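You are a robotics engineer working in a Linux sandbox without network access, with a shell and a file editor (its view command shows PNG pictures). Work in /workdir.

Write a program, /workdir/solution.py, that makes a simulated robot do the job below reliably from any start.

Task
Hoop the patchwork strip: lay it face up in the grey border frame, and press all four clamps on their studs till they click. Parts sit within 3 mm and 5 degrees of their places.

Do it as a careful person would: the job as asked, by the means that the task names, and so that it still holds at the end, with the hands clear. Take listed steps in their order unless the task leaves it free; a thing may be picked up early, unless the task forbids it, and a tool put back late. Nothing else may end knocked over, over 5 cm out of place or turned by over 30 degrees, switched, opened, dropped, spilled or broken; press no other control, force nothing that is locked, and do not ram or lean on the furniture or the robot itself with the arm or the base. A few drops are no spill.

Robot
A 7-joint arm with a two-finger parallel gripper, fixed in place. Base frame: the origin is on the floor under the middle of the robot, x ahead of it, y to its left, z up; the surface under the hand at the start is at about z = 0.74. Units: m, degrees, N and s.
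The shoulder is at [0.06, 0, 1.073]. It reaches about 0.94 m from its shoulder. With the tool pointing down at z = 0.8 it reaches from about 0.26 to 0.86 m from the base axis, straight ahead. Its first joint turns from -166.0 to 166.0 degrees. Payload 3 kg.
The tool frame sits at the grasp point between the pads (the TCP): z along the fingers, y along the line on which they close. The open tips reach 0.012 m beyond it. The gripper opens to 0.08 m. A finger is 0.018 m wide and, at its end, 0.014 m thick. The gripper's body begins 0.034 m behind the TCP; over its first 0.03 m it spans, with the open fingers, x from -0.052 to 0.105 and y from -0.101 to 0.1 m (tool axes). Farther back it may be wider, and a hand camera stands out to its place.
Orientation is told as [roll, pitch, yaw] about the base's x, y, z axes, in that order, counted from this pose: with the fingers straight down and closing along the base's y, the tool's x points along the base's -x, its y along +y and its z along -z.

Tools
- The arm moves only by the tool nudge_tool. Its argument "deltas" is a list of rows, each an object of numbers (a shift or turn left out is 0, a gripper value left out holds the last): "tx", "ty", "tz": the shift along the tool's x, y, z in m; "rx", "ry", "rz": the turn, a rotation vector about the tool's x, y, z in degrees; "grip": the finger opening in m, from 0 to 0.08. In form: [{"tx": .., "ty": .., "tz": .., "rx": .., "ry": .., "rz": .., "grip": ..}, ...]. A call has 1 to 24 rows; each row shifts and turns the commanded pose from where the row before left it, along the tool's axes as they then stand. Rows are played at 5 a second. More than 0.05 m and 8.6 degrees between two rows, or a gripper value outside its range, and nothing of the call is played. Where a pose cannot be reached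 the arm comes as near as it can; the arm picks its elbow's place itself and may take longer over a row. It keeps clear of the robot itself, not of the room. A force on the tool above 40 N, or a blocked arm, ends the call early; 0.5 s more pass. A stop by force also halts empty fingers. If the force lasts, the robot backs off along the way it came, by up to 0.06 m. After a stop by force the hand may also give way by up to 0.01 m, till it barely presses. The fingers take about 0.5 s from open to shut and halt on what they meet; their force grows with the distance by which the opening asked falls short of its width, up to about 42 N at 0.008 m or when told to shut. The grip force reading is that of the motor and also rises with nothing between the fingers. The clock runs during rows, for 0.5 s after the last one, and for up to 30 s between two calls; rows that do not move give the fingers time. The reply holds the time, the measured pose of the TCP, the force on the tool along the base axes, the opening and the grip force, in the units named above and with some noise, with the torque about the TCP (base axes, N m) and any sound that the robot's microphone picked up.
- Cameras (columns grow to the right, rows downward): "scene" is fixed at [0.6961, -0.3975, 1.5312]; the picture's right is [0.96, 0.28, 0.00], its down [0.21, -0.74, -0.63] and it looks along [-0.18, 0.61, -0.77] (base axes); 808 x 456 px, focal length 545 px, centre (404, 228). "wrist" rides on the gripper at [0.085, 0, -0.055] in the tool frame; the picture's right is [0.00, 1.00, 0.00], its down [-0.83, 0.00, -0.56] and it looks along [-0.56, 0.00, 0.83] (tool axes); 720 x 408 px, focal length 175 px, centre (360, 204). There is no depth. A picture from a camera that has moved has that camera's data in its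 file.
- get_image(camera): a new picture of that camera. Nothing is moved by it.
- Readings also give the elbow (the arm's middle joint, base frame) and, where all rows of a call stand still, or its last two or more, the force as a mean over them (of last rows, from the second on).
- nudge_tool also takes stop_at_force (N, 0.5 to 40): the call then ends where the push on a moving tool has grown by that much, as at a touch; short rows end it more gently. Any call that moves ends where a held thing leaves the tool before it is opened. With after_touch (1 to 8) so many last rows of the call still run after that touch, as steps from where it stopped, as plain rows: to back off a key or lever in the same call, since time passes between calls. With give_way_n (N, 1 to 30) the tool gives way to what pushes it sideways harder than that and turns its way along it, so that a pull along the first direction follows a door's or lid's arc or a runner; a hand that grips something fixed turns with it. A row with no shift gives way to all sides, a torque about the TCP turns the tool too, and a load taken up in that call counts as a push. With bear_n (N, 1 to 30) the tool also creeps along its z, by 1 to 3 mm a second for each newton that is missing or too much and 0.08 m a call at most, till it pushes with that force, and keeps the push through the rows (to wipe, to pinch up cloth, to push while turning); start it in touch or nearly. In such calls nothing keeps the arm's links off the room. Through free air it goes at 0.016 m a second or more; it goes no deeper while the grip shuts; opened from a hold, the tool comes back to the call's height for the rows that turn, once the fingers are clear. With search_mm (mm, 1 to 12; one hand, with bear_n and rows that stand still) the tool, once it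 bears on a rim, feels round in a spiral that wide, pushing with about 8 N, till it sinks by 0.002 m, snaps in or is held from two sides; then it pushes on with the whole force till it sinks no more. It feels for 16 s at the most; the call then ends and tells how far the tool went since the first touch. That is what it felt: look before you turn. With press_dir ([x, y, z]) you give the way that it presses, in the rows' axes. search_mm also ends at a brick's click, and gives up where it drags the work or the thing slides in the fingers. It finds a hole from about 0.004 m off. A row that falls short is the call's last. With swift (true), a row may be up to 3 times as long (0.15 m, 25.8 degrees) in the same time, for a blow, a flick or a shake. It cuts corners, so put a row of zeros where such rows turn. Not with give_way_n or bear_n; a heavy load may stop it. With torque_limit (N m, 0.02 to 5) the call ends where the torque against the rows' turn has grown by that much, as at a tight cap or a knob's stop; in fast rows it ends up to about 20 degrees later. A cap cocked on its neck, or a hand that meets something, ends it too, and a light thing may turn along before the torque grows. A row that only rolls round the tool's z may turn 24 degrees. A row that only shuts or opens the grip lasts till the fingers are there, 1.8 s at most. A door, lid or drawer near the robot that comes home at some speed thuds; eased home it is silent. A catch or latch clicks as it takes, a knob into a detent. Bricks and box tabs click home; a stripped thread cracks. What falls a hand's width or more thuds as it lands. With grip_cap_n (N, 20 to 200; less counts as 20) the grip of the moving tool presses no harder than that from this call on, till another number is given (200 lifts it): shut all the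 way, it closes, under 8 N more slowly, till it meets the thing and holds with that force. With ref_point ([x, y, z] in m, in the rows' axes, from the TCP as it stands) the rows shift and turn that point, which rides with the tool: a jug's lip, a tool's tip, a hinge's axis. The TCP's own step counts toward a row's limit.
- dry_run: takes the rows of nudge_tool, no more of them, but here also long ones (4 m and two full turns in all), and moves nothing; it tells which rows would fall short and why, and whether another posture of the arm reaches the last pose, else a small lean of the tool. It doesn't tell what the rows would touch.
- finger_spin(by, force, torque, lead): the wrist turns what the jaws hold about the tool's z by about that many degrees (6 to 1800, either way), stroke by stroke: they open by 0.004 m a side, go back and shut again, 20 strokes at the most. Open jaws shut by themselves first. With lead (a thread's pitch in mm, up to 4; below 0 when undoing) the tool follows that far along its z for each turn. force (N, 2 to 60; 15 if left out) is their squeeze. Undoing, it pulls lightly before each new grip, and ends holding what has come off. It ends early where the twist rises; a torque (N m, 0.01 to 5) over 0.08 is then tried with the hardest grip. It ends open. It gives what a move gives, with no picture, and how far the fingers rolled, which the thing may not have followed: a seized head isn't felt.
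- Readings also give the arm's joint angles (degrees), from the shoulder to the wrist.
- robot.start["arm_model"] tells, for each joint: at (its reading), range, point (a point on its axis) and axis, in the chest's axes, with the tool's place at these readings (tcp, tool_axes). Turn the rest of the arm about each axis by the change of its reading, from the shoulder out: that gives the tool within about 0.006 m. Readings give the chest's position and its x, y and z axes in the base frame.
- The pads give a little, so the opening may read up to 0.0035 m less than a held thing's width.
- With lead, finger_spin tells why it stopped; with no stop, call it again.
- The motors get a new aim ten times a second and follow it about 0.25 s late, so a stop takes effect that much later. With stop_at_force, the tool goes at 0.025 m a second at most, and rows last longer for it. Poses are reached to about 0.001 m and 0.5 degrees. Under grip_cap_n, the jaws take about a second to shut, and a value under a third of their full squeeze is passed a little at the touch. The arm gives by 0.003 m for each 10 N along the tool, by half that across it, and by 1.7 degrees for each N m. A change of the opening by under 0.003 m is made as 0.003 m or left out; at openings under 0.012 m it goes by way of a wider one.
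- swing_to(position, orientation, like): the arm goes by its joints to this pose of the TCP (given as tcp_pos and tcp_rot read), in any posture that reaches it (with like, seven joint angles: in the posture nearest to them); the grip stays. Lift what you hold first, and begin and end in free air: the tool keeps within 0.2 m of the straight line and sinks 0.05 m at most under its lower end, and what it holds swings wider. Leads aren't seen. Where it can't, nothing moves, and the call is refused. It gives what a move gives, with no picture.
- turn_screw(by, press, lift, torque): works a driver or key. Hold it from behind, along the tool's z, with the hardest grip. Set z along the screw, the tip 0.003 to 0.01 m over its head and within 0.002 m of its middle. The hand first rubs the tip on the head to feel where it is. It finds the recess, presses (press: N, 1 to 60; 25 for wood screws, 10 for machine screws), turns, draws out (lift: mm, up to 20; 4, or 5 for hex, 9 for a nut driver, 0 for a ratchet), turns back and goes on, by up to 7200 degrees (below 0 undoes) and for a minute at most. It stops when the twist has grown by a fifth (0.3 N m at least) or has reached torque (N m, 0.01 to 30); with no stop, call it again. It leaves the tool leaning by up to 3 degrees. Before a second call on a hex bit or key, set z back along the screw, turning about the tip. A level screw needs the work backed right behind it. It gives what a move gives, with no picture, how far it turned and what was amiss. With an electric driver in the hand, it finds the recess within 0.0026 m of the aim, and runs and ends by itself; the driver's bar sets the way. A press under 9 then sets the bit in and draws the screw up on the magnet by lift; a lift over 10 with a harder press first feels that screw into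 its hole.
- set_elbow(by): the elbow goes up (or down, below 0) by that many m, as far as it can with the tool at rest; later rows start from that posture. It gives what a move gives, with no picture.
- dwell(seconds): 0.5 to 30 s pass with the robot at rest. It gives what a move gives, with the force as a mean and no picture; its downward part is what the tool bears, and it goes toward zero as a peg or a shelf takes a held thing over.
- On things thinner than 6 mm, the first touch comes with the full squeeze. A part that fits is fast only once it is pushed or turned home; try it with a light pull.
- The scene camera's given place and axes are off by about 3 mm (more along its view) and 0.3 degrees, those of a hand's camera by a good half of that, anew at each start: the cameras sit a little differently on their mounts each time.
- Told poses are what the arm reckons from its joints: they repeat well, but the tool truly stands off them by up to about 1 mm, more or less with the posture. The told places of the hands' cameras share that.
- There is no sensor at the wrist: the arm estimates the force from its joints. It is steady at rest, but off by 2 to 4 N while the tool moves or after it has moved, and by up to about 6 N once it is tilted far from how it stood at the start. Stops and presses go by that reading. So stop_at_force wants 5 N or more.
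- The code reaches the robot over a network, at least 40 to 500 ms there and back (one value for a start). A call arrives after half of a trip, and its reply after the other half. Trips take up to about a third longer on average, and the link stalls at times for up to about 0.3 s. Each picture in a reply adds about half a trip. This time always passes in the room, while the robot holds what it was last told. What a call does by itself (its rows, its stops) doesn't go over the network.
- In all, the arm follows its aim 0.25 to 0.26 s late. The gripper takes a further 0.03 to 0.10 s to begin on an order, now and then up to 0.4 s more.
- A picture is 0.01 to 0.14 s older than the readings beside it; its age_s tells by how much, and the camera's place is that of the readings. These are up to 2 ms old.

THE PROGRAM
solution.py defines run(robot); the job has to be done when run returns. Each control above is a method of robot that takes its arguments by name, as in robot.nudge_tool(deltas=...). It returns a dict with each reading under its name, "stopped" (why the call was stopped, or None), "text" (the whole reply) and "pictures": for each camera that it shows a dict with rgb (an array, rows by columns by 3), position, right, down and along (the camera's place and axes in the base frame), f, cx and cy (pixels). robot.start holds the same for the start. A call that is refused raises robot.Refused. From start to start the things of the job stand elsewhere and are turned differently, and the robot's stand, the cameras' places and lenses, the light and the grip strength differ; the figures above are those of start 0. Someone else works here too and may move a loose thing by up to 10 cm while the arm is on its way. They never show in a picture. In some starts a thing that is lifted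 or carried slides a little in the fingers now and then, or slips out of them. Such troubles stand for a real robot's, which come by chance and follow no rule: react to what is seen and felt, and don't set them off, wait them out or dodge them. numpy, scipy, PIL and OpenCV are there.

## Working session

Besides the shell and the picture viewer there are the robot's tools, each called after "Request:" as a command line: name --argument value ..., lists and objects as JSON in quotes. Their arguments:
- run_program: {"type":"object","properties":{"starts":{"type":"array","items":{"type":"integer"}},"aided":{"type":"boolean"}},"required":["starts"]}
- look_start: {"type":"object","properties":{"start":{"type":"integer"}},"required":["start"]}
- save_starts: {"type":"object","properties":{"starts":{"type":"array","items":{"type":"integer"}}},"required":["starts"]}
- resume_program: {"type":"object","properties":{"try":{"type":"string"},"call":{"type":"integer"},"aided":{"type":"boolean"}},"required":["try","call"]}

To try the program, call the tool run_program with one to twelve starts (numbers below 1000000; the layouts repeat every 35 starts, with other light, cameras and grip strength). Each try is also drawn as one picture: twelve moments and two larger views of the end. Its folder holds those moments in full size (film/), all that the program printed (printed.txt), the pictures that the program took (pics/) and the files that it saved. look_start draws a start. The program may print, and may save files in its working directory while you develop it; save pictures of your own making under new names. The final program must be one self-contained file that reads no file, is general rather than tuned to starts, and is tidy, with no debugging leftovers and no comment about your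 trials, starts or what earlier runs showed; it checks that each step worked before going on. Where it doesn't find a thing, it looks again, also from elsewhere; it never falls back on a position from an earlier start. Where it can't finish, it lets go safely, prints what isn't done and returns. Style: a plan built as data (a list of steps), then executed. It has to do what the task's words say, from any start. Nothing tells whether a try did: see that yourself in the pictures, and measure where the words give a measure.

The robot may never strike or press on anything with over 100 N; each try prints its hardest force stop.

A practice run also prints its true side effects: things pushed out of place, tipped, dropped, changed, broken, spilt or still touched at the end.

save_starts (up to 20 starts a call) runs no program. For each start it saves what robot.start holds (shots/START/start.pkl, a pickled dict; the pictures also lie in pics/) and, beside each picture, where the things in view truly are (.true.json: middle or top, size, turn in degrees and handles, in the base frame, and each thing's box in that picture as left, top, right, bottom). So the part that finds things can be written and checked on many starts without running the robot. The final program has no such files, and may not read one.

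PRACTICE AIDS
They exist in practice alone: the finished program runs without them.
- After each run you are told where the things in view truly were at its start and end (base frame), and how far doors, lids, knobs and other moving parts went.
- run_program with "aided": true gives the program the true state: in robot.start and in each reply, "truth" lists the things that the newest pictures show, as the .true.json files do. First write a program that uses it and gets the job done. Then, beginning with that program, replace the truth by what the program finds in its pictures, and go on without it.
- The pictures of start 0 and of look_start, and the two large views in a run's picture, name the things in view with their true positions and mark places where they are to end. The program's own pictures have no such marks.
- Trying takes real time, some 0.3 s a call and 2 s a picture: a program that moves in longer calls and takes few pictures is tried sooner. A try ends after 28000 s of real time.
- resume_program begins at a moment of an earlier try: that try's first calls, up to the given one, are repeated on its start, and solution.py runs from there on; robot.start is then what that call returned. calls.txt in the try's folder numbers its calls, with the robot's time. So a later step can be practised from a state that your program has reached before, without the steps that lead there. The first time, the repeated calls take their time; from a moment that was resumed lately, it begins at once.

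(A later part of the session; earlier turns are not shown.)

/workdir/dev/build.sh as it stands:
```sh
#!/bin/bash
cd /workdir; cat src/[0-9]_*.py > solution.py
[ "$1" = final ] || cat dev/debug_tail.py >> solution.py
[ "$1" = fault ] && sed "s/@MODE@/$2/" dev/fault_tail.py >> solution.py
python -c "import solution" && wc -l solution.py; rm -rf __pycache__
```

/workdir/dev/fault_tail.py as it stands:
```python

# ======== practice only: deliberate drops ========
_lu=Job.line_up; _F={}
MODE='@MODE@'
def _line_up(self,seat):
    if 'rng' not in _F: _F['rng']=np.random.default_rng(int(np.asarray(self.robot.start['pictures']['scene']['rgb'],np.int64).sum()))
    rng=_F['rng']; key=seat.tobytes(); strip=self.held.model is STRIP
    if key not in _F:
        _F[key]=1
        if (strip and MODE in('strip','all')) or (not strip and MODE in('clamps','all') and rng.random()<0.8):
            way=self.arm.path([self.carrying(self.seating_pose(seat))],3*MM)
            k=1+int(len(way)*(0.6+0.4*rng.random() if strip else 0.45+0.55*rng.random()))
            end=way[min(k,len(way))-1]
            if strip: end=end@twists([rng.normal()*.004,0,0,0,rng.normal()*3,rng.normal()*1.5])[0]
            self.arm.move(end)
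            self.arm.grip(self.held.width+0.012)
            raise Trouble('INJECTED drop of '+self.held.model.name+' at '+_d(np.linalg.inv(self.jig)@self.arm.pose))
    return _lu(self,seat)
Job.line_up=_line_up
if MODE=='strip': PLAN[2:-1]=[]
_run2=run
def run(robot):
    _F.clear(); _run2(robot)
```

View /workdir/runs/019_start66/film.png

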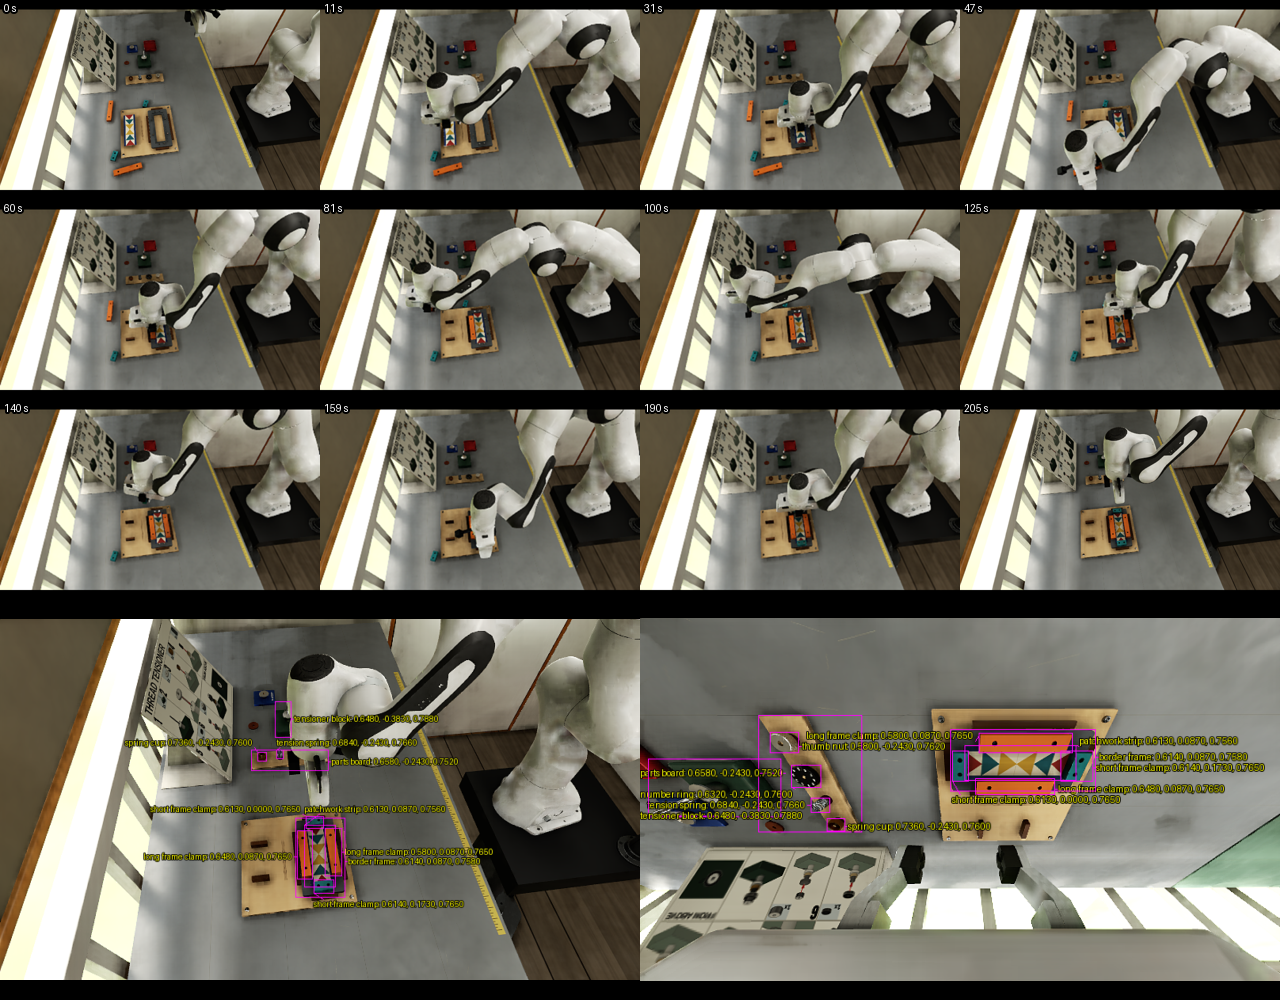

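```bash
cd /workdir && awk '/near long clamp/,/left short clamp/' runs/019_start66/log.txt | cut -c1-260 | head -70
```

```text
===== press on the near long clamp
   grasp c4.0 room5.6 off0 z6.2 lean0 sl-6 w22/34 stretch 0.693
73.5 approach/travel/move/follow n9  [0.8512, -0.0448, 0.8133] [-6.1, -0.4, 86.4] e[0.4, -0.2, 0.1]/0.4 F[-2.6, -1.9, -0.8] g0.03/0.0 
74.6 clamp/bring/approach/grip n2 [200] [0.8512, -0.0448, 0.8132] [-6.1, -0.4, 86.4] e[0.4, -0.2, 0.0]/0.4 F[-2.6, -1.9, -0.8] g0.034/0.0 
   pic12 search long clamp 0.91(851.7,-40.4,747.0) y85.7 t0.0
   pic12 search short clamp 0.89(667.3,-62.4,747.0) y69.5 t0.0 0.81(678.6,-66.3,747.0) y-106.8 t0.0 0.68(672.6,-72.6,747.0) y170.5 t0.0
   pic12 search long clamp 0.91(851.6,-40.4,747.0) y85.8 t0.0 0.67(852.2,-13.1,747.0) y86.5 t0.0 0.63(848.3,-86.1,747.0) y-94.1 t0.0
   pic12 measure/locate/examine/judged long clamp (850.8,-42.1,746.6) y85.7 t0.1 sup 1.00 moved [-1.8, 0.7, -0.4, -0.0, -0.1, -0.1]
   pic12 measure/locate/examine/judged long clamp (852.5,-19.4,746.7) y85.7 t0.0 sup 0.58 moved [-6.3, -0.7, -0.3, 0.0, 0.0, -0.9]
   MEASURED long clamp (129.0,238.5,-11.4) y175.8 t0.1
   grasp c4.0 room5.5 off0 z6.2 lean0 sl-6 w22/34 stretch 0.692
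76.9 approach/travel/move/follow n3  [0.8498, -0.0422, 0.8129] [-6.1, -0.4, 85.9] e[0.3, -0.1, 0.2]/0.4 F[-2.3, -3.2, -0.4] g0.034/0.0 
81.0 bring/pick/lower/follow n22 [8] [0.8502, -0.0417, 0.7684] [-6.0, -0.4, 85.9] e[0.7, 0.4, 10.7]/0.4 F[-2.0, -0.8, 1.3] g0.034/0.4 TOUCH17
!!!!! 81.0 the fingers met something on the way to the long clamp
press on the near long clamp: the fingers met something on the way to the long clamp
83.0 recover/rise/move/follow n7  [0.8498, -0.0418, 0.8082] [-6.1, -0.4, 85.9] e[0.3, 0.3, -0.2]/0.4 F[-1.8, -3.0, -1.7] g0.034/0.0 
   grasp c4.0 room5.5 off0 z6.2 lean0 sl-6 w22/34 stretch 0.692
84.4 approach/travel/move/follow n3  [0.8496, -0.0418, 0.8125] [-6.1, -0.4, 85.9] e[0.1, 0.3, -0.2]/0.4 F[-2.2, -2.3, -2.8] g0.034/0.1 
   pic13 search long clamp 0.94(834.3,-103.7,747.0) y-94.3 t0.0 0.79(831.8,-144.0,747.0) y-94.0 t0.0 0.51(838.7,-46.5,747.0) y85.8 t0.0
   pic13 search short clamp 0.89(667.5,-62.7,747.0) y70.3 t0.0 0.80(679.1,-66.9,747.0) y72.4 t0.0 0.68(671.8,-72.7,747.0) y176.1 t0.0
   pic13 search long clamp 0.94(834.4,-103.6,747.0) y-94.2 t0.0 0.69(836.4,-77.3,747.0) y-93.9 t0.0 0.57(838.1,-54.4,747.0) y85.8 t0.0
   pic13 measure/locate/examine/judged long clamp (835.2,-99.4,746.5) y-94.2 t0.0 sup 1.00 moved [-4.2, 0.5, -0.5, 0.0, 0.0, -0.0]
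   pic13 measure/locate/examine/judged long clamp (836.5,-82.7,746.6) y-94.2 t0.0 sup 0.60 moved [5.3, 0.4, -0.4, 0.0, 0.0, -0.3]
   MEASURED long clamp (186.3,223.0,-11.5) y-4.1 t0.0
   grasp c3.8 room5.5 off-14 z4.6 lean-10 sl0 w22/34 stretch 0.702
90.7 approach/travel/move/follow n22  [0.8384, -0.0764, 0.8267] [-0.4, -8.4, -65.7] e[-0.1, 0.4, -1.0]/0.6 F[-3.3, -0.8, -0.6] g0.034/0.1 
92.8 approach/travel/move/follow n7  [0.8364, -0.0833, 0.81] [0.3, -9.6, -94.2] e[-0.0, 0.1, -0.9]/0.5 F[-2.1, -2.9, 1.8] g0.034/0.1 
   pic14 search long clamp 0.89(835.5,-99.6,747.0) y-95.2 t0.0 0.74(836.9,-77.4,747.0) y-95.5 t0.0
   pic14 search short clamp 0.89(667.4,-62.7,747.0) y-109.5 t0.0 0.65(678.1,-54.3,747.0) y173.1 t0.0
   pic14 search long clamp 0.89(835.3,-100.4,747.0) y84.7 t0.0 0.69(837.4,-73.2,747.0) y84.6 t0.0 0.67(832.6,-131.5,747.0) y-95.2 t0.0
   pic14 measure/locate/examine/judged long clamp (835.7,-99.8,746.5) y85.7 t0.0 sup 1.00 moved [0.6, -0.4, -0.5, 0.0, 0.0, 1.1]
   pic14 measure/locate/examine/judged long clamp (837.4,-76.4,746.8) y85.8 t0.0 sup 0.55 moved [-3.2, -0.3, -0.2, 0.0, 0.0, 1.2]
   MEASURED long clamp (186.7,223.5,-11.5) y175.8 t0.0
   grasp c3.8 room5.5 off14 z4.6 lean-10 sl0 w22/34 stretch 0.702
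95.2 approach/travel/move/follow n3  [0.8372, -0.0842, 0.8105] [0.3, -9.6, -94.2] e[0.3, -0.4, -0.4]/0.6 F[-2.7, -2.2, 1.9] g0.034/0.0 
100.3 bring/pick/lower/follow n22 [8] [0.8376, -0.0842, 0.7562] [0.3, -9.6, -94.2] e[0.7, -0.4, 0.3]/0.5 F[-0.7, -2.2, 0.9] g0.034/0.0 
101.5 clamp/bring/pick/grip n2 [60] [0.8377, -0.0841, 0.7563] [0.3, -9.6, -94.2] e[0.8, -0.3, 0.4]/0.5 F[-0.6, -2.2, 0.9] g0.021/40.1 
103.4 pick/rise/move/follow n6  [0.8372, -0.0836, 0.7945] [0.3, -9.6, -94.2] e[0.3, 0.2, -0.6]/0.5 F[-2.3, -1.8, -2.1] g0.021/39.9 
   pic15 clamp/bring/pick/measure_held long clamp (836.1,-99.6,785.3) y85.6 t0.5 sup 1.00 moved [-0.2, -0.0, 0.6, 0.0, 0.4, -0.3]
109.0 line_up/travel/move/follow n22  [0.619, 0.0476, 0.7937] [-0.3, -9.7, 61.5] e[0.5, -0.3, -0.7]/0.6 F[0.6, -2.5, -1.3] g0.021/39.8 
110.8 line_up/travel/move/follow n6  [0.5801, 0.0719, 0.7934] [-0.2, -9.5, 90.1] e[1.3, 0.0, -0.9]/0.4 F[-0.4, -2.8, 0.1] g0.021/40.4 
112.1 line_up/travel/move/follow n3  [0.579, 0.0721, 0.7933] [-0.2, -9.5, 90.1] e[0.2, 0.2, -1.0]/0.4 F[-0.3, -2.6, 0.7] g0.021/40.3 
   pic16 clamp/bring/line_up/measure_held long clamp (578.5,88.5,784.0) y-90.3 t0.5 sup 1.00 moved [-0.3, -0.5, -0.1, 0.2, 0.1, -0.3]
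   pic16 clamp/bring/line_up/measure_frame frame (613.2,87.9,758.0) y-90.1 t0.0 sup 0.84 moved [-0.7, 0.7, 0.0, 0.0, -0.0, -0.0]
114.0 bring/line_up/move/follow n4  [0.5789, 0.072, 0.7856] [-0.2, -9.5, 90.1] e[-0.4, 0.3, -0.8]/0.6 F[-0.2, -2.9, 2.2] g0.021/39.8 
117.9 clamp/set_on_studs/lower/follow n21 [16] [0.5798, 0.0718, 0.7758] [-0.1, -9.7, 90.2] e[0.5, 0.1, 13.4]/0.7 F[-0.3, -0.9, -0.9] g0.021/40.3 TOUCH16
121.3 set_on_studs/press/lower/follow n22 [33] [0.5797, 0.0718, 0.7743] [0.0, -9.5, 90.3] e[0.4, 0.1, 27.1]/0.4 F[-1.7, -1.7, 0.4] g0.021/39.9 heard: snap | TOUCH13
122.5 clamp/set_on_studs/release/grip n2 [200] [0.5798, 0.0718, 0.7733] [0.0, -9.5, 90.3] e[0.5, 0.1, -1.0]/0.4 F[-1.6, -1.6, -0.1] g0.03/0.1 
124.6 release/rise/move/follow n7  [0.5788, 0.0716, 0.8188] [0.0, -9.5, 90.3] e[-0.5, -0.1, -0.5]/0.4 F[-0.7, -0.8, -2.6] g0.03/0.1 
126.1 inspect/travel/move/follow n4  [0.5786, 0.0877, 0.8299] [-0.5, -0.4, 89.7] e[-0.1, -0.3, -0.1]/0.7 F[-1.6, -1.5, 0.0] g0.03/0.0 
   pic17 clamp/inspect long clamp (579.2,87.9,764.2) y-90.1 t1.3 sup 0.98 moved [0.0, 0.5, -0.8, 1.2, 0.4, 0.0]
   pic17 clamp/inspect/measure_frame frame (613.2,87.6,758.2) y-90.1 t0.1 sup 0.89 moved [-0.4, 0.6, 0.2, 0.0, -0.1, -0.0]
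   INSPECT long clamp [-0.25, 0.52, -0.95, 1.24, 0.41, 0.02]
===== press on the left short clamp
```

```bash
cd /workdir && dev/build.sh fault clamps
```

```text
1409 solution.py
```

Request:
run_program --starts '[36,37,38,40,41,43]'

```text
start 36: the program ran to its end; ended at 751 s after 416 calls; force stops 17, the hardest at 59 N; side effects: none; picture: runs/020_start36/film.png
truly, at the start (base frame, m): patchwork strip middle [0.753, 0.287, 0.766], turned -90.0 degrees; long frame clamp middle [0.828, 0.287, 0.747], turned 82.0 degrees; long frame clamp middle [0.68, 0.088, 0.747], turned -107.0 degrees; short frame clamp middle [0.388, 0.324, 0.747], turned 147.0 degrees; short frame clamp middle [0.767, 0.071, 0.747], turned 42.0 degrees
truly, at the end (base frame, m): patchwork strip middle [0.614, 0.287, 0.756], turned -90.0 degrees; long frame clamp middle [0.828, 0.287, 0.747], turned 82.0 degrees; long frame clamp middle [0.58, 0.288, 0.765], turned -90.0 degrees; short frame clamp middle [0.613, 0.374, 0.765], turned 90.0 degrees; short frame clamp middle [0.613, 0.201, 0.765], turned 90.0 degrees; border frame middle [0.613, 0.288, 0.758], turned -90.0 degrees; number ring middle [0.632, -0.043, 0.76], turned -90.0 degrees; thumb nut middle [0.58, -0.043, 0.762], turned -90.0 degrees; tension spring middle [0.684, -0.043, 0.766], turned -90.0 degrees; parts board middle [0.658, -0.043, 0.752], turned 0.0 degrees; spring cup middle [0.736, -0.043, 0.76], turned -90.0 degrees; tensioner block middle [0.648, -0.183, 0.788], turned -90.0 degrees
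!!!!! 61.0 INJECTED drop of long clamp at (44.7,42.2,35.7) y-3.7 t0.4
!!!!! 151.7 the long clamp did not click
!!!!! 200.7 the long clamp did not click
!!!!! 248.3 the long clamp did not click
!!!!! 296.1 the long clamp did not click
!!!!! 344.1 the long clamp did not click
!!!!! 362.6 INJECTED drop of long clamp at (-1.0,-17.8,33.3) y0.1 t0.6
!!!!! 444.1 the long clamp did not click
!!!!! 493.2 the long clamp did not click
!!!!! 540.6 the long clamp did not click
!!!!! 592.7 the long clamp did not click
!!!!! 644.9 the long clamp did not click
!!!!! 668.4 INJECTED drop of short clamp at (-74.0,-62.4,34.7) y-74.0 t0.4
!!! clicks 2 pops 0 searches 1 smooth 0 aside 0 drag 0 tip-press 30 topple 0
Not done: press on the far long clamp; press on the near long clamp

start 37: the program ran to its end; ended at 341 s after 180 calls; force stops 0; side effects: none; picture: runs/020_start37/film.png
truly, at the start (base frame, m): patchwork strip middle [0.803, 0.287, 0.766], turned -90.0 degrees; long frame clamp middle [0.737, 0.49, 0.747], turned -2.0 degrees; long frame clamp middle [0.696, 0.099, 0.747], turned -116.0 degrees; short frame clamp middle [0.589, 0.523, 0.747], turned -90.0 degrees; short frame clamp middle [0.782, 0.119, 0.747], turned 122.0 degrees; border frame middle [0.663, 0.287, 0.758], turned -90.0 degrees; thumb nut middle [0.63, -0.043, 0.762], turned -90.0 degrees
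truly, at the end (base frame, m): patchwork strip middle [0.664, 0.288, 0.756], turned -90.0 degrees; long frame clamp middle [0.63, 0.287, 0.765], turned -90.0 degrees; long frame clamp middle [0.698, 0.287, 0.765], turned -90.0 degrees; short frame clamp middle [0.664, 0.201, 0.765], turned -90.0 degrees; short frame clamp middle [0.664, 0.374, 0.765], turned 90.0 degrees; border frame middle [0.664, 0.287, 0.758], turned -90.0 degrees; number ring middle [0.682, -0.043, 0.76], turned -90.0 degrees; thumb nut middle [0.63, -0.043, 0.762], turned -90.0 degrees; tension spring middle [0.734, -0.043, 0.766], turned -90.0 degrees; parts board middle [0.708, -0.043, 0.752], turned 0.0 degrees; spring cup middle [0.786, -0.043, 0.76], turned -90.0 degrees; tensioner block middle [0.698, -0.183, 0.788], turned -90.0 degrees
!!!!! 79.4 INJECTED drop of long clamp at (66.7,34.0,33.7) y-9.2 t0.8
!!!!! 165.2 INJECTED drop of long clamp at (-42.7,-80.7,35.1) y48.6 t0.3
!!!!! 221.0 INJECTED drop of short clamp at (-43.2,19.9,35.5) y-84.8 t0.5
!!!!! 244.8 the short clamp is not where it was
!!!!! 304.1 INJECTED drop of short clamp at (46.2,-8.7,34.6) y-89.6 t0.8
!!! clicks 4 pops 0 searches 1 smooth 2 aside 1 drag 0 tip-press 0 topple 0
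The strip is hooped.

start 38: the program ran to its end; ended at 632 s after 303 calls; force stops 6, the hardest at 51 N; side effects: none; picture: runs/020_start38/film.png
truly, at the start (base frame, m): patchwork strip middle [0.753, 0.087, 0.766], turned -90.0 degrees; long frame clamp middle [0.784, 0.306, 0.747], turned 167.0 degrees; long frame clamp middle [0.584, -0.108, 0.747], turned 69.0 degrees; short frame clamp middle [0.603, 0.225, 0.747], turned 93.0 degrees; short frame clamp middle [0.695, -0.099, 0.747], turned 70.0 degrees; border frame middle [0.613, 0.087, 0.758], turned -90.0 degrees
truly, at the end (base frame, m): patchwork strip middle [0.613, 0.087, 0.756], turned -89.0 degrees; long frame clamp middle [0.579, 0.086, 0.765], turned 91.0 degrees; long frame clamp middle [0.647, 0.087, 0.765], turned 91.0 degrees; short frame clamp middle [0.612, 0.173, 0.765], turned 90.0 degrees; short frame clamp middle [0.614, 0.0, 0.765], turned -89.0 degrees; border frame middle [0.613, 0.087, 0.758], turned -89.0 degrees; number ring middle [0.632, -0.243, 0.76], turned -90.0 degrees; thumb nut middle [0.58, -0.243, 0.762], turned -90.0 degrees; tension spring middle [0.684, -0.243, 0.766], turned -90.0 degrees; parts board middle [0.658, -0.243, 0.752], turned 0.0 degrees; spring cup middle [0.736, -0.243, 0.76], turned -90.0 degrees; tensioner block middle [0.648, -0.383, 0.788], turned -90.0 degrees
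!!!!! 79.8 INJECTED drop of long clamp at (56.5,17.3,33.2) y-6.4 t0.5
!!!!! 211.1 INJECTED drop of long clamp at (-79.7,40.9,34.3) y28.4 t0.4
!!!!! 311.2 INJECTED drop of short clamp at (110.5,20.6,33.9) y85.3 t0.4
!!!!! 419.1 the short clamp did not click
!!!!! 469.7 the short clamp did not click
!!!!! 523.5 the short clamp did not click
!!!!! 575.5 the short clamp did not click
!!!!! 627.3 the short clamp did not click
!!! clicks 3 pops 0 searches 3 smooth 1 aside 1 drag 0 tip-press 15 topple 0
Not done: press on the right short clamp

start 40: the program ran to its end; ended at 1004 s after 503 calls; force stops 0; side effects: none; picture: runs/020_start40/film.png
truly, at the start (base frame, m): patchwork strip middle [0.753, 0.087, 0.766], turned -90.0 degrees; long frame clamp middle [0.715, -0.12, 0.747], turned 148.0 degrees; long frame clamp middle [0.497, 0.03, 0.747], turned 100.0 degrees; short frame clamp middle [0.835, 0.071, 0.747], turned 95.0 degrees; short frame clamp middle [0.812, 0.288, 0.747], turned -175.0 degrees; thumb nut middle [0.58, -0.243, 0.762], turned -90.0 degrees; number ring middle [0.632, -0.243, 0.76], turned -90.0 degrees; parts board middle [0.658, -0.243, 0.752], turned 0.0 degrees; tensioner block middle [0.648, -0.383, 0.788], turned -90.0 degrees; tension spring middle [0.684, -0.243, 0.766], turned -90.0 degrees
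truly, at the end (base frame, m): patchwork strip middle [0.613, 0.087, 0.756], turned -91.0 degrees; long frame clamp middle [0.654, -0.098, 0.751], turned 180.0 degrees; long frame clamp middle [0.647, 0.086, 0.765], turned 90.0 degrees; short frame clamp middle [0.614, 0.173, 0.765], turned 90.0 degrees; short frame clamp middle [0.612, 0.0, 0.765], turned 89.0 degrees; border frame middle [0.613, 0.087, 0.758], turned -90.0 degrees; number ring middle [0.632, -0.243, 0.76], turned -90.0 degrees; thumb nut middle [0.58, -0.243, 0.762], turned -90.0 degrees; tension spring middle [0.684, -0.243, 0.766], turned -90.0 degrees; parts board middle [0.658, -0.243, 0.752], turned 0.0 degrees; spring cup middle [0.736, -0.243, 0.76], turned -90.0 degrees; tensioner block middle [0.648, -0.383, 0.788], turned -90.0 degrees
!!!!! 63.6 INJECTED drop of long clamp at (24.1,-28.3,34.5) y-175.7 t0.7
!!!!! 184.1 INJECTED drop of long clamp at (107.2,36.3,35.6) y30.8 t2.8
!!!!! 334.7 the long clamp won't sit well in the fingers
!!!!! 478.1 the long clamp won't sit well in the fingers
!!!!! 619.7 the long clamp won't sit well in the fingers
!!!!! 764.6 the long clamp won't sit well in the fingers
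!!!!! 908.3 the long clamp won't sit well in the fingers
!!!!! 963.4 INJECTED drop of short clamp at (-19.5,73.7,37.5) y35.1 t8.7
!!! clicks 3 pops 0 searches 2 smooth 1 aside 20 drag 0 tip-press 0 topple 20
Not done: press on the near long clamp

start 41: the program ran to its end; ended at 705 s after 353 calls; force stops 8, the hardest at 50 N; side effects: none; picture: runs/020_start41/film.png
truly, at the start (base frame, m): patchwork strip middle [0.753, 0.287, 0.766], turned -90.0 degrees; long frame clamp middle [0.73, 0.479, 0.747], turned 132.0 degrees; long frame clamp middle [0.643, 0.063, 0.747], turned 154.0 degrees; short frame clamp middle [0.463, 0.377, 0.747], turned 113.0 degrees; short frame clamp middle [0.848, 0.106, 0.747], turned -142.0 degrees
truly, at the end (base frame, m): patchwork strip middle [0.613, 0.287, 0.756], turned -90.0 degrees; long frame clamp middle [0.579, 0.287, 0.765], turned 90.0 degrees; long frame clamp middle [0.647, 0.288, 0.765], turned 90.0 degrees; short frame clamp middle [0.613, 0.374, 0.765], turned 91.0 degrees; short frame clamp middle [0.614, 0.202, 0.765], turned 90.0 degrees; border frame middle [0.613, 0.288, 0.758], turned -90.0 degrees; number ring middle [0.632, -0.043, 0.76], turned -90.0 degrees; thumb nut middle [0.58, -0.043, 0.762], turned -90.0 degrees; tension spring middle [0.684, -0.043, 0.766], turned -90.0 degrees; parts board middle [0.658, -0.043, 0.752], turned 0.0 degrees; spring cup middle [0.736, -0.043, 0.76], turned -90.0 degrees; tensioner block middle [0.648, -0.183, 0.788], turned -90.0 degrees
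!!!!! 70.2 INJECTED drop of long clamp at (71.6,62.0,34.3) y21.5 t0.0
!!!!! 189.5 INJECTED drop of long clamp at (-67.1,-23.0,34.0) y29.8 t0.5
!!!!! 328.3 INJECTED drop of short clamp at (-87.0,-15.0,34.2) y-88.3 t0.5
!!!!! 415.4 INJECTED drop of short clamp at (107.9,50.8,35.9) y-102.5 t10.0
!!!!! 509.9 the short clamp did not click
!!!!! 556.9 the short clamp did not click
!!!!! 604.0 the short clamp did not click
!!!!! 654.1 the short clamp did not click
!!!!! 700.9 the short clamp did not click
!!! clicks 3 pops 0 searches 2 smooth 0 aside 5 drag 0 tip-press 15 topple 0
Not done: press on the right short clamp

start 43: the program ran to its end; ended at 909 s after 494 calls; force stops 0; side effects: none; picture: runs/020_start43/film.png
truly, at the start (base frame, m): patchwork strip middle [0.753, 0.287, 0.766], turned -90.0 degrees; long frame clamp middle [0.512, 0.453, 0.747], turned -156.0 degrees; long frame clamp middle [0.523, 0.109, 0.747], turned 8.0 degrees; short frame clamp middle [0.504, 0.198, 0.747], turned 39.0 degrees; short frame clamp middle [0.625, 0.077, 0.747], turned 170.0 degrees; thumb nut middle [0.58, -0.043, 0.762], turned -90.0 degrees; number ring middle [0.632, -0.043, 0.76], turned -90.0 degrees; tensioner block middle [0.648, -0.183, 0.788], turned -90.0 degrees; parts board middle [0.658, -0.043, 0.752], turned 0.0 degrees; tension spring middle [0.684, -0.043, 0.766], turned -90.0 degrees; scrap tray middle [0.598, -0.333, 0.749], turned -90.0 degrees; spring cup middle [0.736, -0.043, 0.76], turned -90.0 degrees
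truly, at the end (base frame, m): patchwork strip middle [0.614, 0.288, 0.756], turned -90.0 degrees; long frame clamp middle [0.648, 0.288, 0.765], turned -90.0 degrees; long frame clamp middle [0.438, 0.327, 0.751], turned 90.0 degrees; short frame clamp middle [0.613, 0.374, 0.765], turned 90.0 degrees; short frame clamp middle [0.614, 0.201, 0.765], turned -90.0 degrees; border frame middle [0.614, 0.287, 0.758], turned -90.0 degrees; number ring middle [0.632, -0.043, 0.76], turned -90.0 degrees; thumb nut middle [0.58, -0.043, 0.762], turned -90.0 degrees; tension spring middle [0.684, -0.043, 0.766], turned -90.0 degrees; parts board middle [0.658, -0.043, 0.752], turned 0.0 degrees; spring cup middle [0.736, -0.043, 0.76], turned -90.0 degrees; tensioner block middle [0.648, -0.183, 0.788], turned -90.0 degrees
!!!!! 51.6 INJECTED drop of long clamp at (-36.1,3.5,35.1) y-14.9 t0.1
!!!!! 104.1 INJECTED drop of long clamp at (36.0,-45.1,34.5) y-16.8 t0.6
!!!!! 247.0 the long clamp won't sit well in the fingers
!!!!! 383.3 the long clamp won't sit well in the fingers
!!!!! 522.4 the long clamp won't sit well in the fingers
!!!!! 658.7 the long clamp won't sit well in the fingers
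!!!!! 796.9 the long clamp won't sit well in the fingers
!!!!! 850.5 INJECTED drop of short clamp at (153.3,7.2,36.7) y36.4 t0.3
!!! clicks 3 pops 0 searches 2 smooth 0 aside 21 drag 0 tip-press 0 topple 20
Not done: press on the near long clamp
```

```bash
cd /workdir && awk '/far long clamp/,/did not click/' runs/020_start36/log.txt | grep -v search | cut -c1-230 | sed -n 12,62p
```

```text
56.8 pick/rise/move/follow n6  [0.6801, 0.0857, 0.7934] [-0.1, -0.1, 72.6] e[-0.2, -0.6, -0.1]/0.2 F[-0.4, 0.1, -1.5] g0.0213/35.0 
   pic9 clamp/bring/pick/measure_held long clamp (680.5,85.8,785.5) y-107.4 t0.9 sup 0.96 moved [0.4, 0.4, 0.4, -0.1, 0.8, -0.0]
59.6 clamp/bring/move/follow n6  [0.656, 0.2406, 0.7938] [-0.3, 0.4, 86.2] e[0.4, -0.9, 0.7]/0.3 F[0.7, -0.9, 0.9] g0.0213/34.5 
61.0 clamp/bring/grip n2 [200] [0.6559, 0.2406, 0.7937] [-0.2, 0.4, 86.2] e[0.3, -0.7, 0.6]/0.3 F[0.7, -1.0, 1.1] g0.0342/0.1 
!!!!! 61.0 INJECTED drop of long clamp at (44.7,42.2,35.7) y-3.7 t0.4
press on the far long clamp: INJECTED drop of long clamp at (44.7,42.2,35.7) y-3.7 t0.4
62.5 recover/release/grip n2 [200] [0.6559, 0.2405, 0.7937] [-0.2, 0.4, 86.2] e[0.3, -0.8, 0.6]/0.3 F[0.7, -1.0, 1.1] g0.03/0.1 
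64.8 release/rise/move/follow n7  [0.6561, 0.2409, 0.8383] [-0.2, 0.4, 86.1] e[0.5, -0.4, 0.2]/0.3 F[0.8, 0.6, -0.3] g0.03/0.1 
   grasp c3.7 room4.5 off0 z8.5 lean0 sl0 w22/34 stretch 0.563
66.4 approach/travel/move/follow n3  [0.6565, 0.2406, 0.827] [0.0, -0.1, 86.2] e[0.2, -0.1, 0.5]/0.1 F[-0.1, -1.2, 0.7] g0.03/0.1 
67.7 clamp/bring/approach/grip n2 [200] [0.6565, 0.2405, 0.827] [0.0, -0.1, 86.2] e[0.2, -0.2, 0.5]/0.1 F[-0.1, -1.1, 0.8] g0.0342/0.1 
   pic10 measure/locate/examine/judged long clamp (692.3,239.6,755.5) y-98.3 t0.3 sup 0.79 moved [3.5, -1.1, -0.5, 0.2, 0.2, 0.4]
   pic10 measure/locate/examine/judged long clamp (696.5,268.2,755.7) y-98.5 t0.2 sup 0.50 moved [1.9, -1.1, -0.3, 0.2, 0.1, 0.0]
   pic10 measure/locate/examine/judged long clamp (693.4,242.0,755.7) y-96.4 t11.9 sup 0.94 moved [0.9, 1.0, -4.5, 0.9, 4.3, 0.1]
   pic10 measure/locate/examine/judged long clamp (692.5,240.1,754.9) y-97.9 t1.9 sup 0.97 moved [3.0, 0.3, -5.5, -6.7, -2.2, -0.6]
   pic10 measure/locate/examine/judged long clamp (693.7,240.8,753.5) y-97.7 t9.3 sup 0.94 moved [2.1, 1.2, -6.7, 1.6, -1.3, -0.5]
   pic10 measure/locate/examine/judged long clamp (693.5,242.0,755.4) y-96.5 t11.6 sup 0.93 moved [1.2, 0.9, -4.4, 3.0, 3.9, 0.0]
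   pic10 measure/locate/examine/judged long clamp (693.8,240.9,753.4) y-97.7 t9.3 sup 0.94 moved [2.7, 1.0, -5.6, 2.0, -1.4, -0.6]
   pic10 measure/locate/examine/judged long clamp on its side (687.7,238.3,759.8) y81.9 t0.6 sup 0.29 moved [-2.6, 1.6, -0.2, -0.6, -0.1, -2.2]
   pic10 measure/locate/examine/judged long clamp on its side (692.2,259.5,759.9) y81.1 t0.3 sup 0.35 moved [-4.0, 0.3, -0.1, -0.3, -0.1, -3.0]
   pic10 measure/locate/examine/judged long clamp on its side (686.0,239.5,774.2) y84.3 t16.6 sup 0.69 moved [0.1, 1.8, -0.2, -11.2, -1.5, -0.8]
   pic10 measure/locate/examine/judged long clamp on its side (685.9,239.7,773.0) y84.0 t15.1 sup 0.69 moved [-0.2, 1.8, -0.6, -5.8, -1.1, -1.4]
   pic10 measure/locate/examine/judged long clamp on its side (689.8,239.9,768.1) y85.0 t14.3 sup 0.55 moved [-0.7, -0.6, -0.7, 2.8, -4.5, 1.3]
   pic10 measure/locate/examine/judged long clamp on its side (684.7,235.7,782.0) y79.5 t16.4 sup 0.66 moved [-1.3, -0.8, 4.0, -3.4, -3.5, -0.8]
   pic10 measure/locate/examine/judged long clamp on its side (690.3,238.6,765.1) y83.2 t9.4 sup 0.57 moved [-1.4, -0.8, -1.3, -2.9, 0.6, -0.6]
   MEASURED long clamp (45.1,78.7,-3.1) y-7.8 t1.9
   grasp c4.0 room1.4 off0 z6.2 lean0 sl6 w22/34 stretch 0.609
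75.4 approach/travel/move/follow n3  [0.6936, 0.2387, 0.8221] [4.2, -1.1, 82.0] e[0.2, -1.0, 1.0]/0.3 F[0.2, -0.9, -0.1] g0.0342/0.0 
   pic11 measure/locate/examine/judged long clamp (692.0,239.7,755.6) y81.8 t0.1 sup 0.99 moved [-3.7, 0.4, -0.4, -0.0, -0.1, 0.3]
   pic11 measure/locate/examine/judged long clamp (688.8,217.6,755.7) y81.8 t0.0 sup 0.61 moved [8.8, 0.4, -0.3, -0.0, 0.0, 0.0]
   MEASURED long clamp (45.5,78.3,-2.4) y171.9 t0.1
   grasp c4.0 room3.1 off0 z6.2 lean0 sl6 w22/34 stretch 0.615
78.5 approach/travel/move/follow n3  [0.6938, 0.2391, 0.8219] [5.9, 0.0, 81.5] e[0.5, -0.4, 0.1]/0.3 F[0.8, 0.2, -0.3] g0.0342/0.0 
83.7 bring/pick/lower/follow n22 [8] [0.694, 0.2394, 0.7677] [5.9, 0.0, 81.5] e[0.7, -0.1, 0.9]/0.3 F[-0.3, -2.1, 3.2] g0.0342/0.2 
85.2 clamp/bring/pick/grip n2 [60] [0.694, 0.2399, 0.7682] [6.0, 0.0, 81.6] e[0.7, 0.4, 1.4]/0.2 F[-1.0, -0.7, 4.2] g0.0213/34.9 
87.3 pick/rise/move/follow n6  [0.6934, 0.2396, 0.7984] [5.9, 0.0, 81.5] e[0.1, 0.1, -0.6]/0.3 F[1.9, -1.3, -0.3] g0.0213/34.7 
   pic12 clamp/bring/pick/measure_held long clamp (691.9,239.4,786.1) y81.9 t5.3 sup 0.86 moved [0.1, 0.1, 0.3, -0.6, -0.3, 0.4]
89.7 line_up/travel/move/follow n4  [0.6489, 0.286, 0.7973] [0.4, 0.4, 89.5] e[-0.4, 0.0, -0.1]/0.2 F[1.7, 0.1, 0.2] g0.0213/34.4 
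   pic13 clamp/bring/line_up/measure_held long clamp (648.8,285.4,784.5) y89.7 t0.2 sup 0.89 moved [-0.2, 0.0, -0.4, -0.6, 0.1, 0.2]
   pic13 clamp/bring/line_up/measure_frame frame (614.7,285.3,757.9) y-90.0 t0.0 sup 0.72 moved [0.1, 0.9, -0.1, 0.0, 0.0, 0.1]
92.2 bring/line_up/move/follow n4  [0.6497, 0.2861, 0.7894] [0.4, 0.4, 89.5] e[0.4, 0.2, -0.3]/0.4 F[0.3, -1.0, 0.8] g0.0213/35.1 
95.4 clamp/set_on_studs/lower/follow n21 [16] [0.6503, 0.2863, 0.7857] [0.3, 0.2, 89.5] e[1.0, 0.4, 20.0]/0.4 F[1.7, -0.7, 1.5] g0.0213/35.1 TOUCH11
100.0 set_on_studs/feel_for_fit/bear/follow n6 [12, 4] [0.648, 0.2866, 0.778] [1.1, 0.1, 90.0] e[-1.3, 0.7, -7.7]/0.6 F[0.5, -0.9, 1.5] g0.0213/34.7 the tool went since the first touch: [-0.0019, 0.0002, -0.0078] | stopped in row 
103.6 set_on_studs/press/lower/follow n22 [33] [0.6485, 0.2867, 0.778] [1.3, 0.1, 90.0] e[0.5, 0.1, 28.6]/0.2 F[-1.0, -1.1, 4.3] g0.0213/34.7 TOUCH13
105.7 clamp/set_on_studs/release/grip n2 [200] [0.6484, 0.2867, 0.7779] [1.3, 0.1, 90.0] e[0.4, 0.1, -0.1]/0.2 F[1.5, -0.4, 1.0] g0.03/0.1 
107.9 release/rise/move/follow n7  [0.648, 0.2868, 0.8222] [1.3, 0.1, 90.0] e[0.0, 0.2, -0.8]/0.2 F[0.1, -0.2, -0.8] g0.03/0.0 
109.5 inspect/travel/move/follow n3  [0.649, 0.2853, 0.8294] [0.2, 0.1, 90.0] e[-0.2, 0.0, -0.5]/0.2 F[1.0, -1.1, -1.7] g0.03/0.1 
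   pic14 clamp/inspect long clamp (647.4,285.7,764.6) y-90.4 t1.1 sup 0.99 moved [-0.4, -1.7, -0.3, 1.0, 0.3, -0.5]
   pic14 clamp/inspect/measure_frame frame (613.5,285.7,758.1) y-90.3 t0.0 sup 0.75 moved [-0.3, -0.3, 0.1, -0.0, -0.0, -0.2]
   INSPECT long clamp [-0.16, -0.56, -0.52, 1.05, 0.33, -0.19]
112.5 clamp/press/touch/grip n2 [20] [0.649, 0.2853, 0.8295] [-0.2, 0.0, 90.0] e[-0.2, 0.0, -0.4]/0.2 F[0.4, -1.0, -0.1] g0.0/16.0 
```

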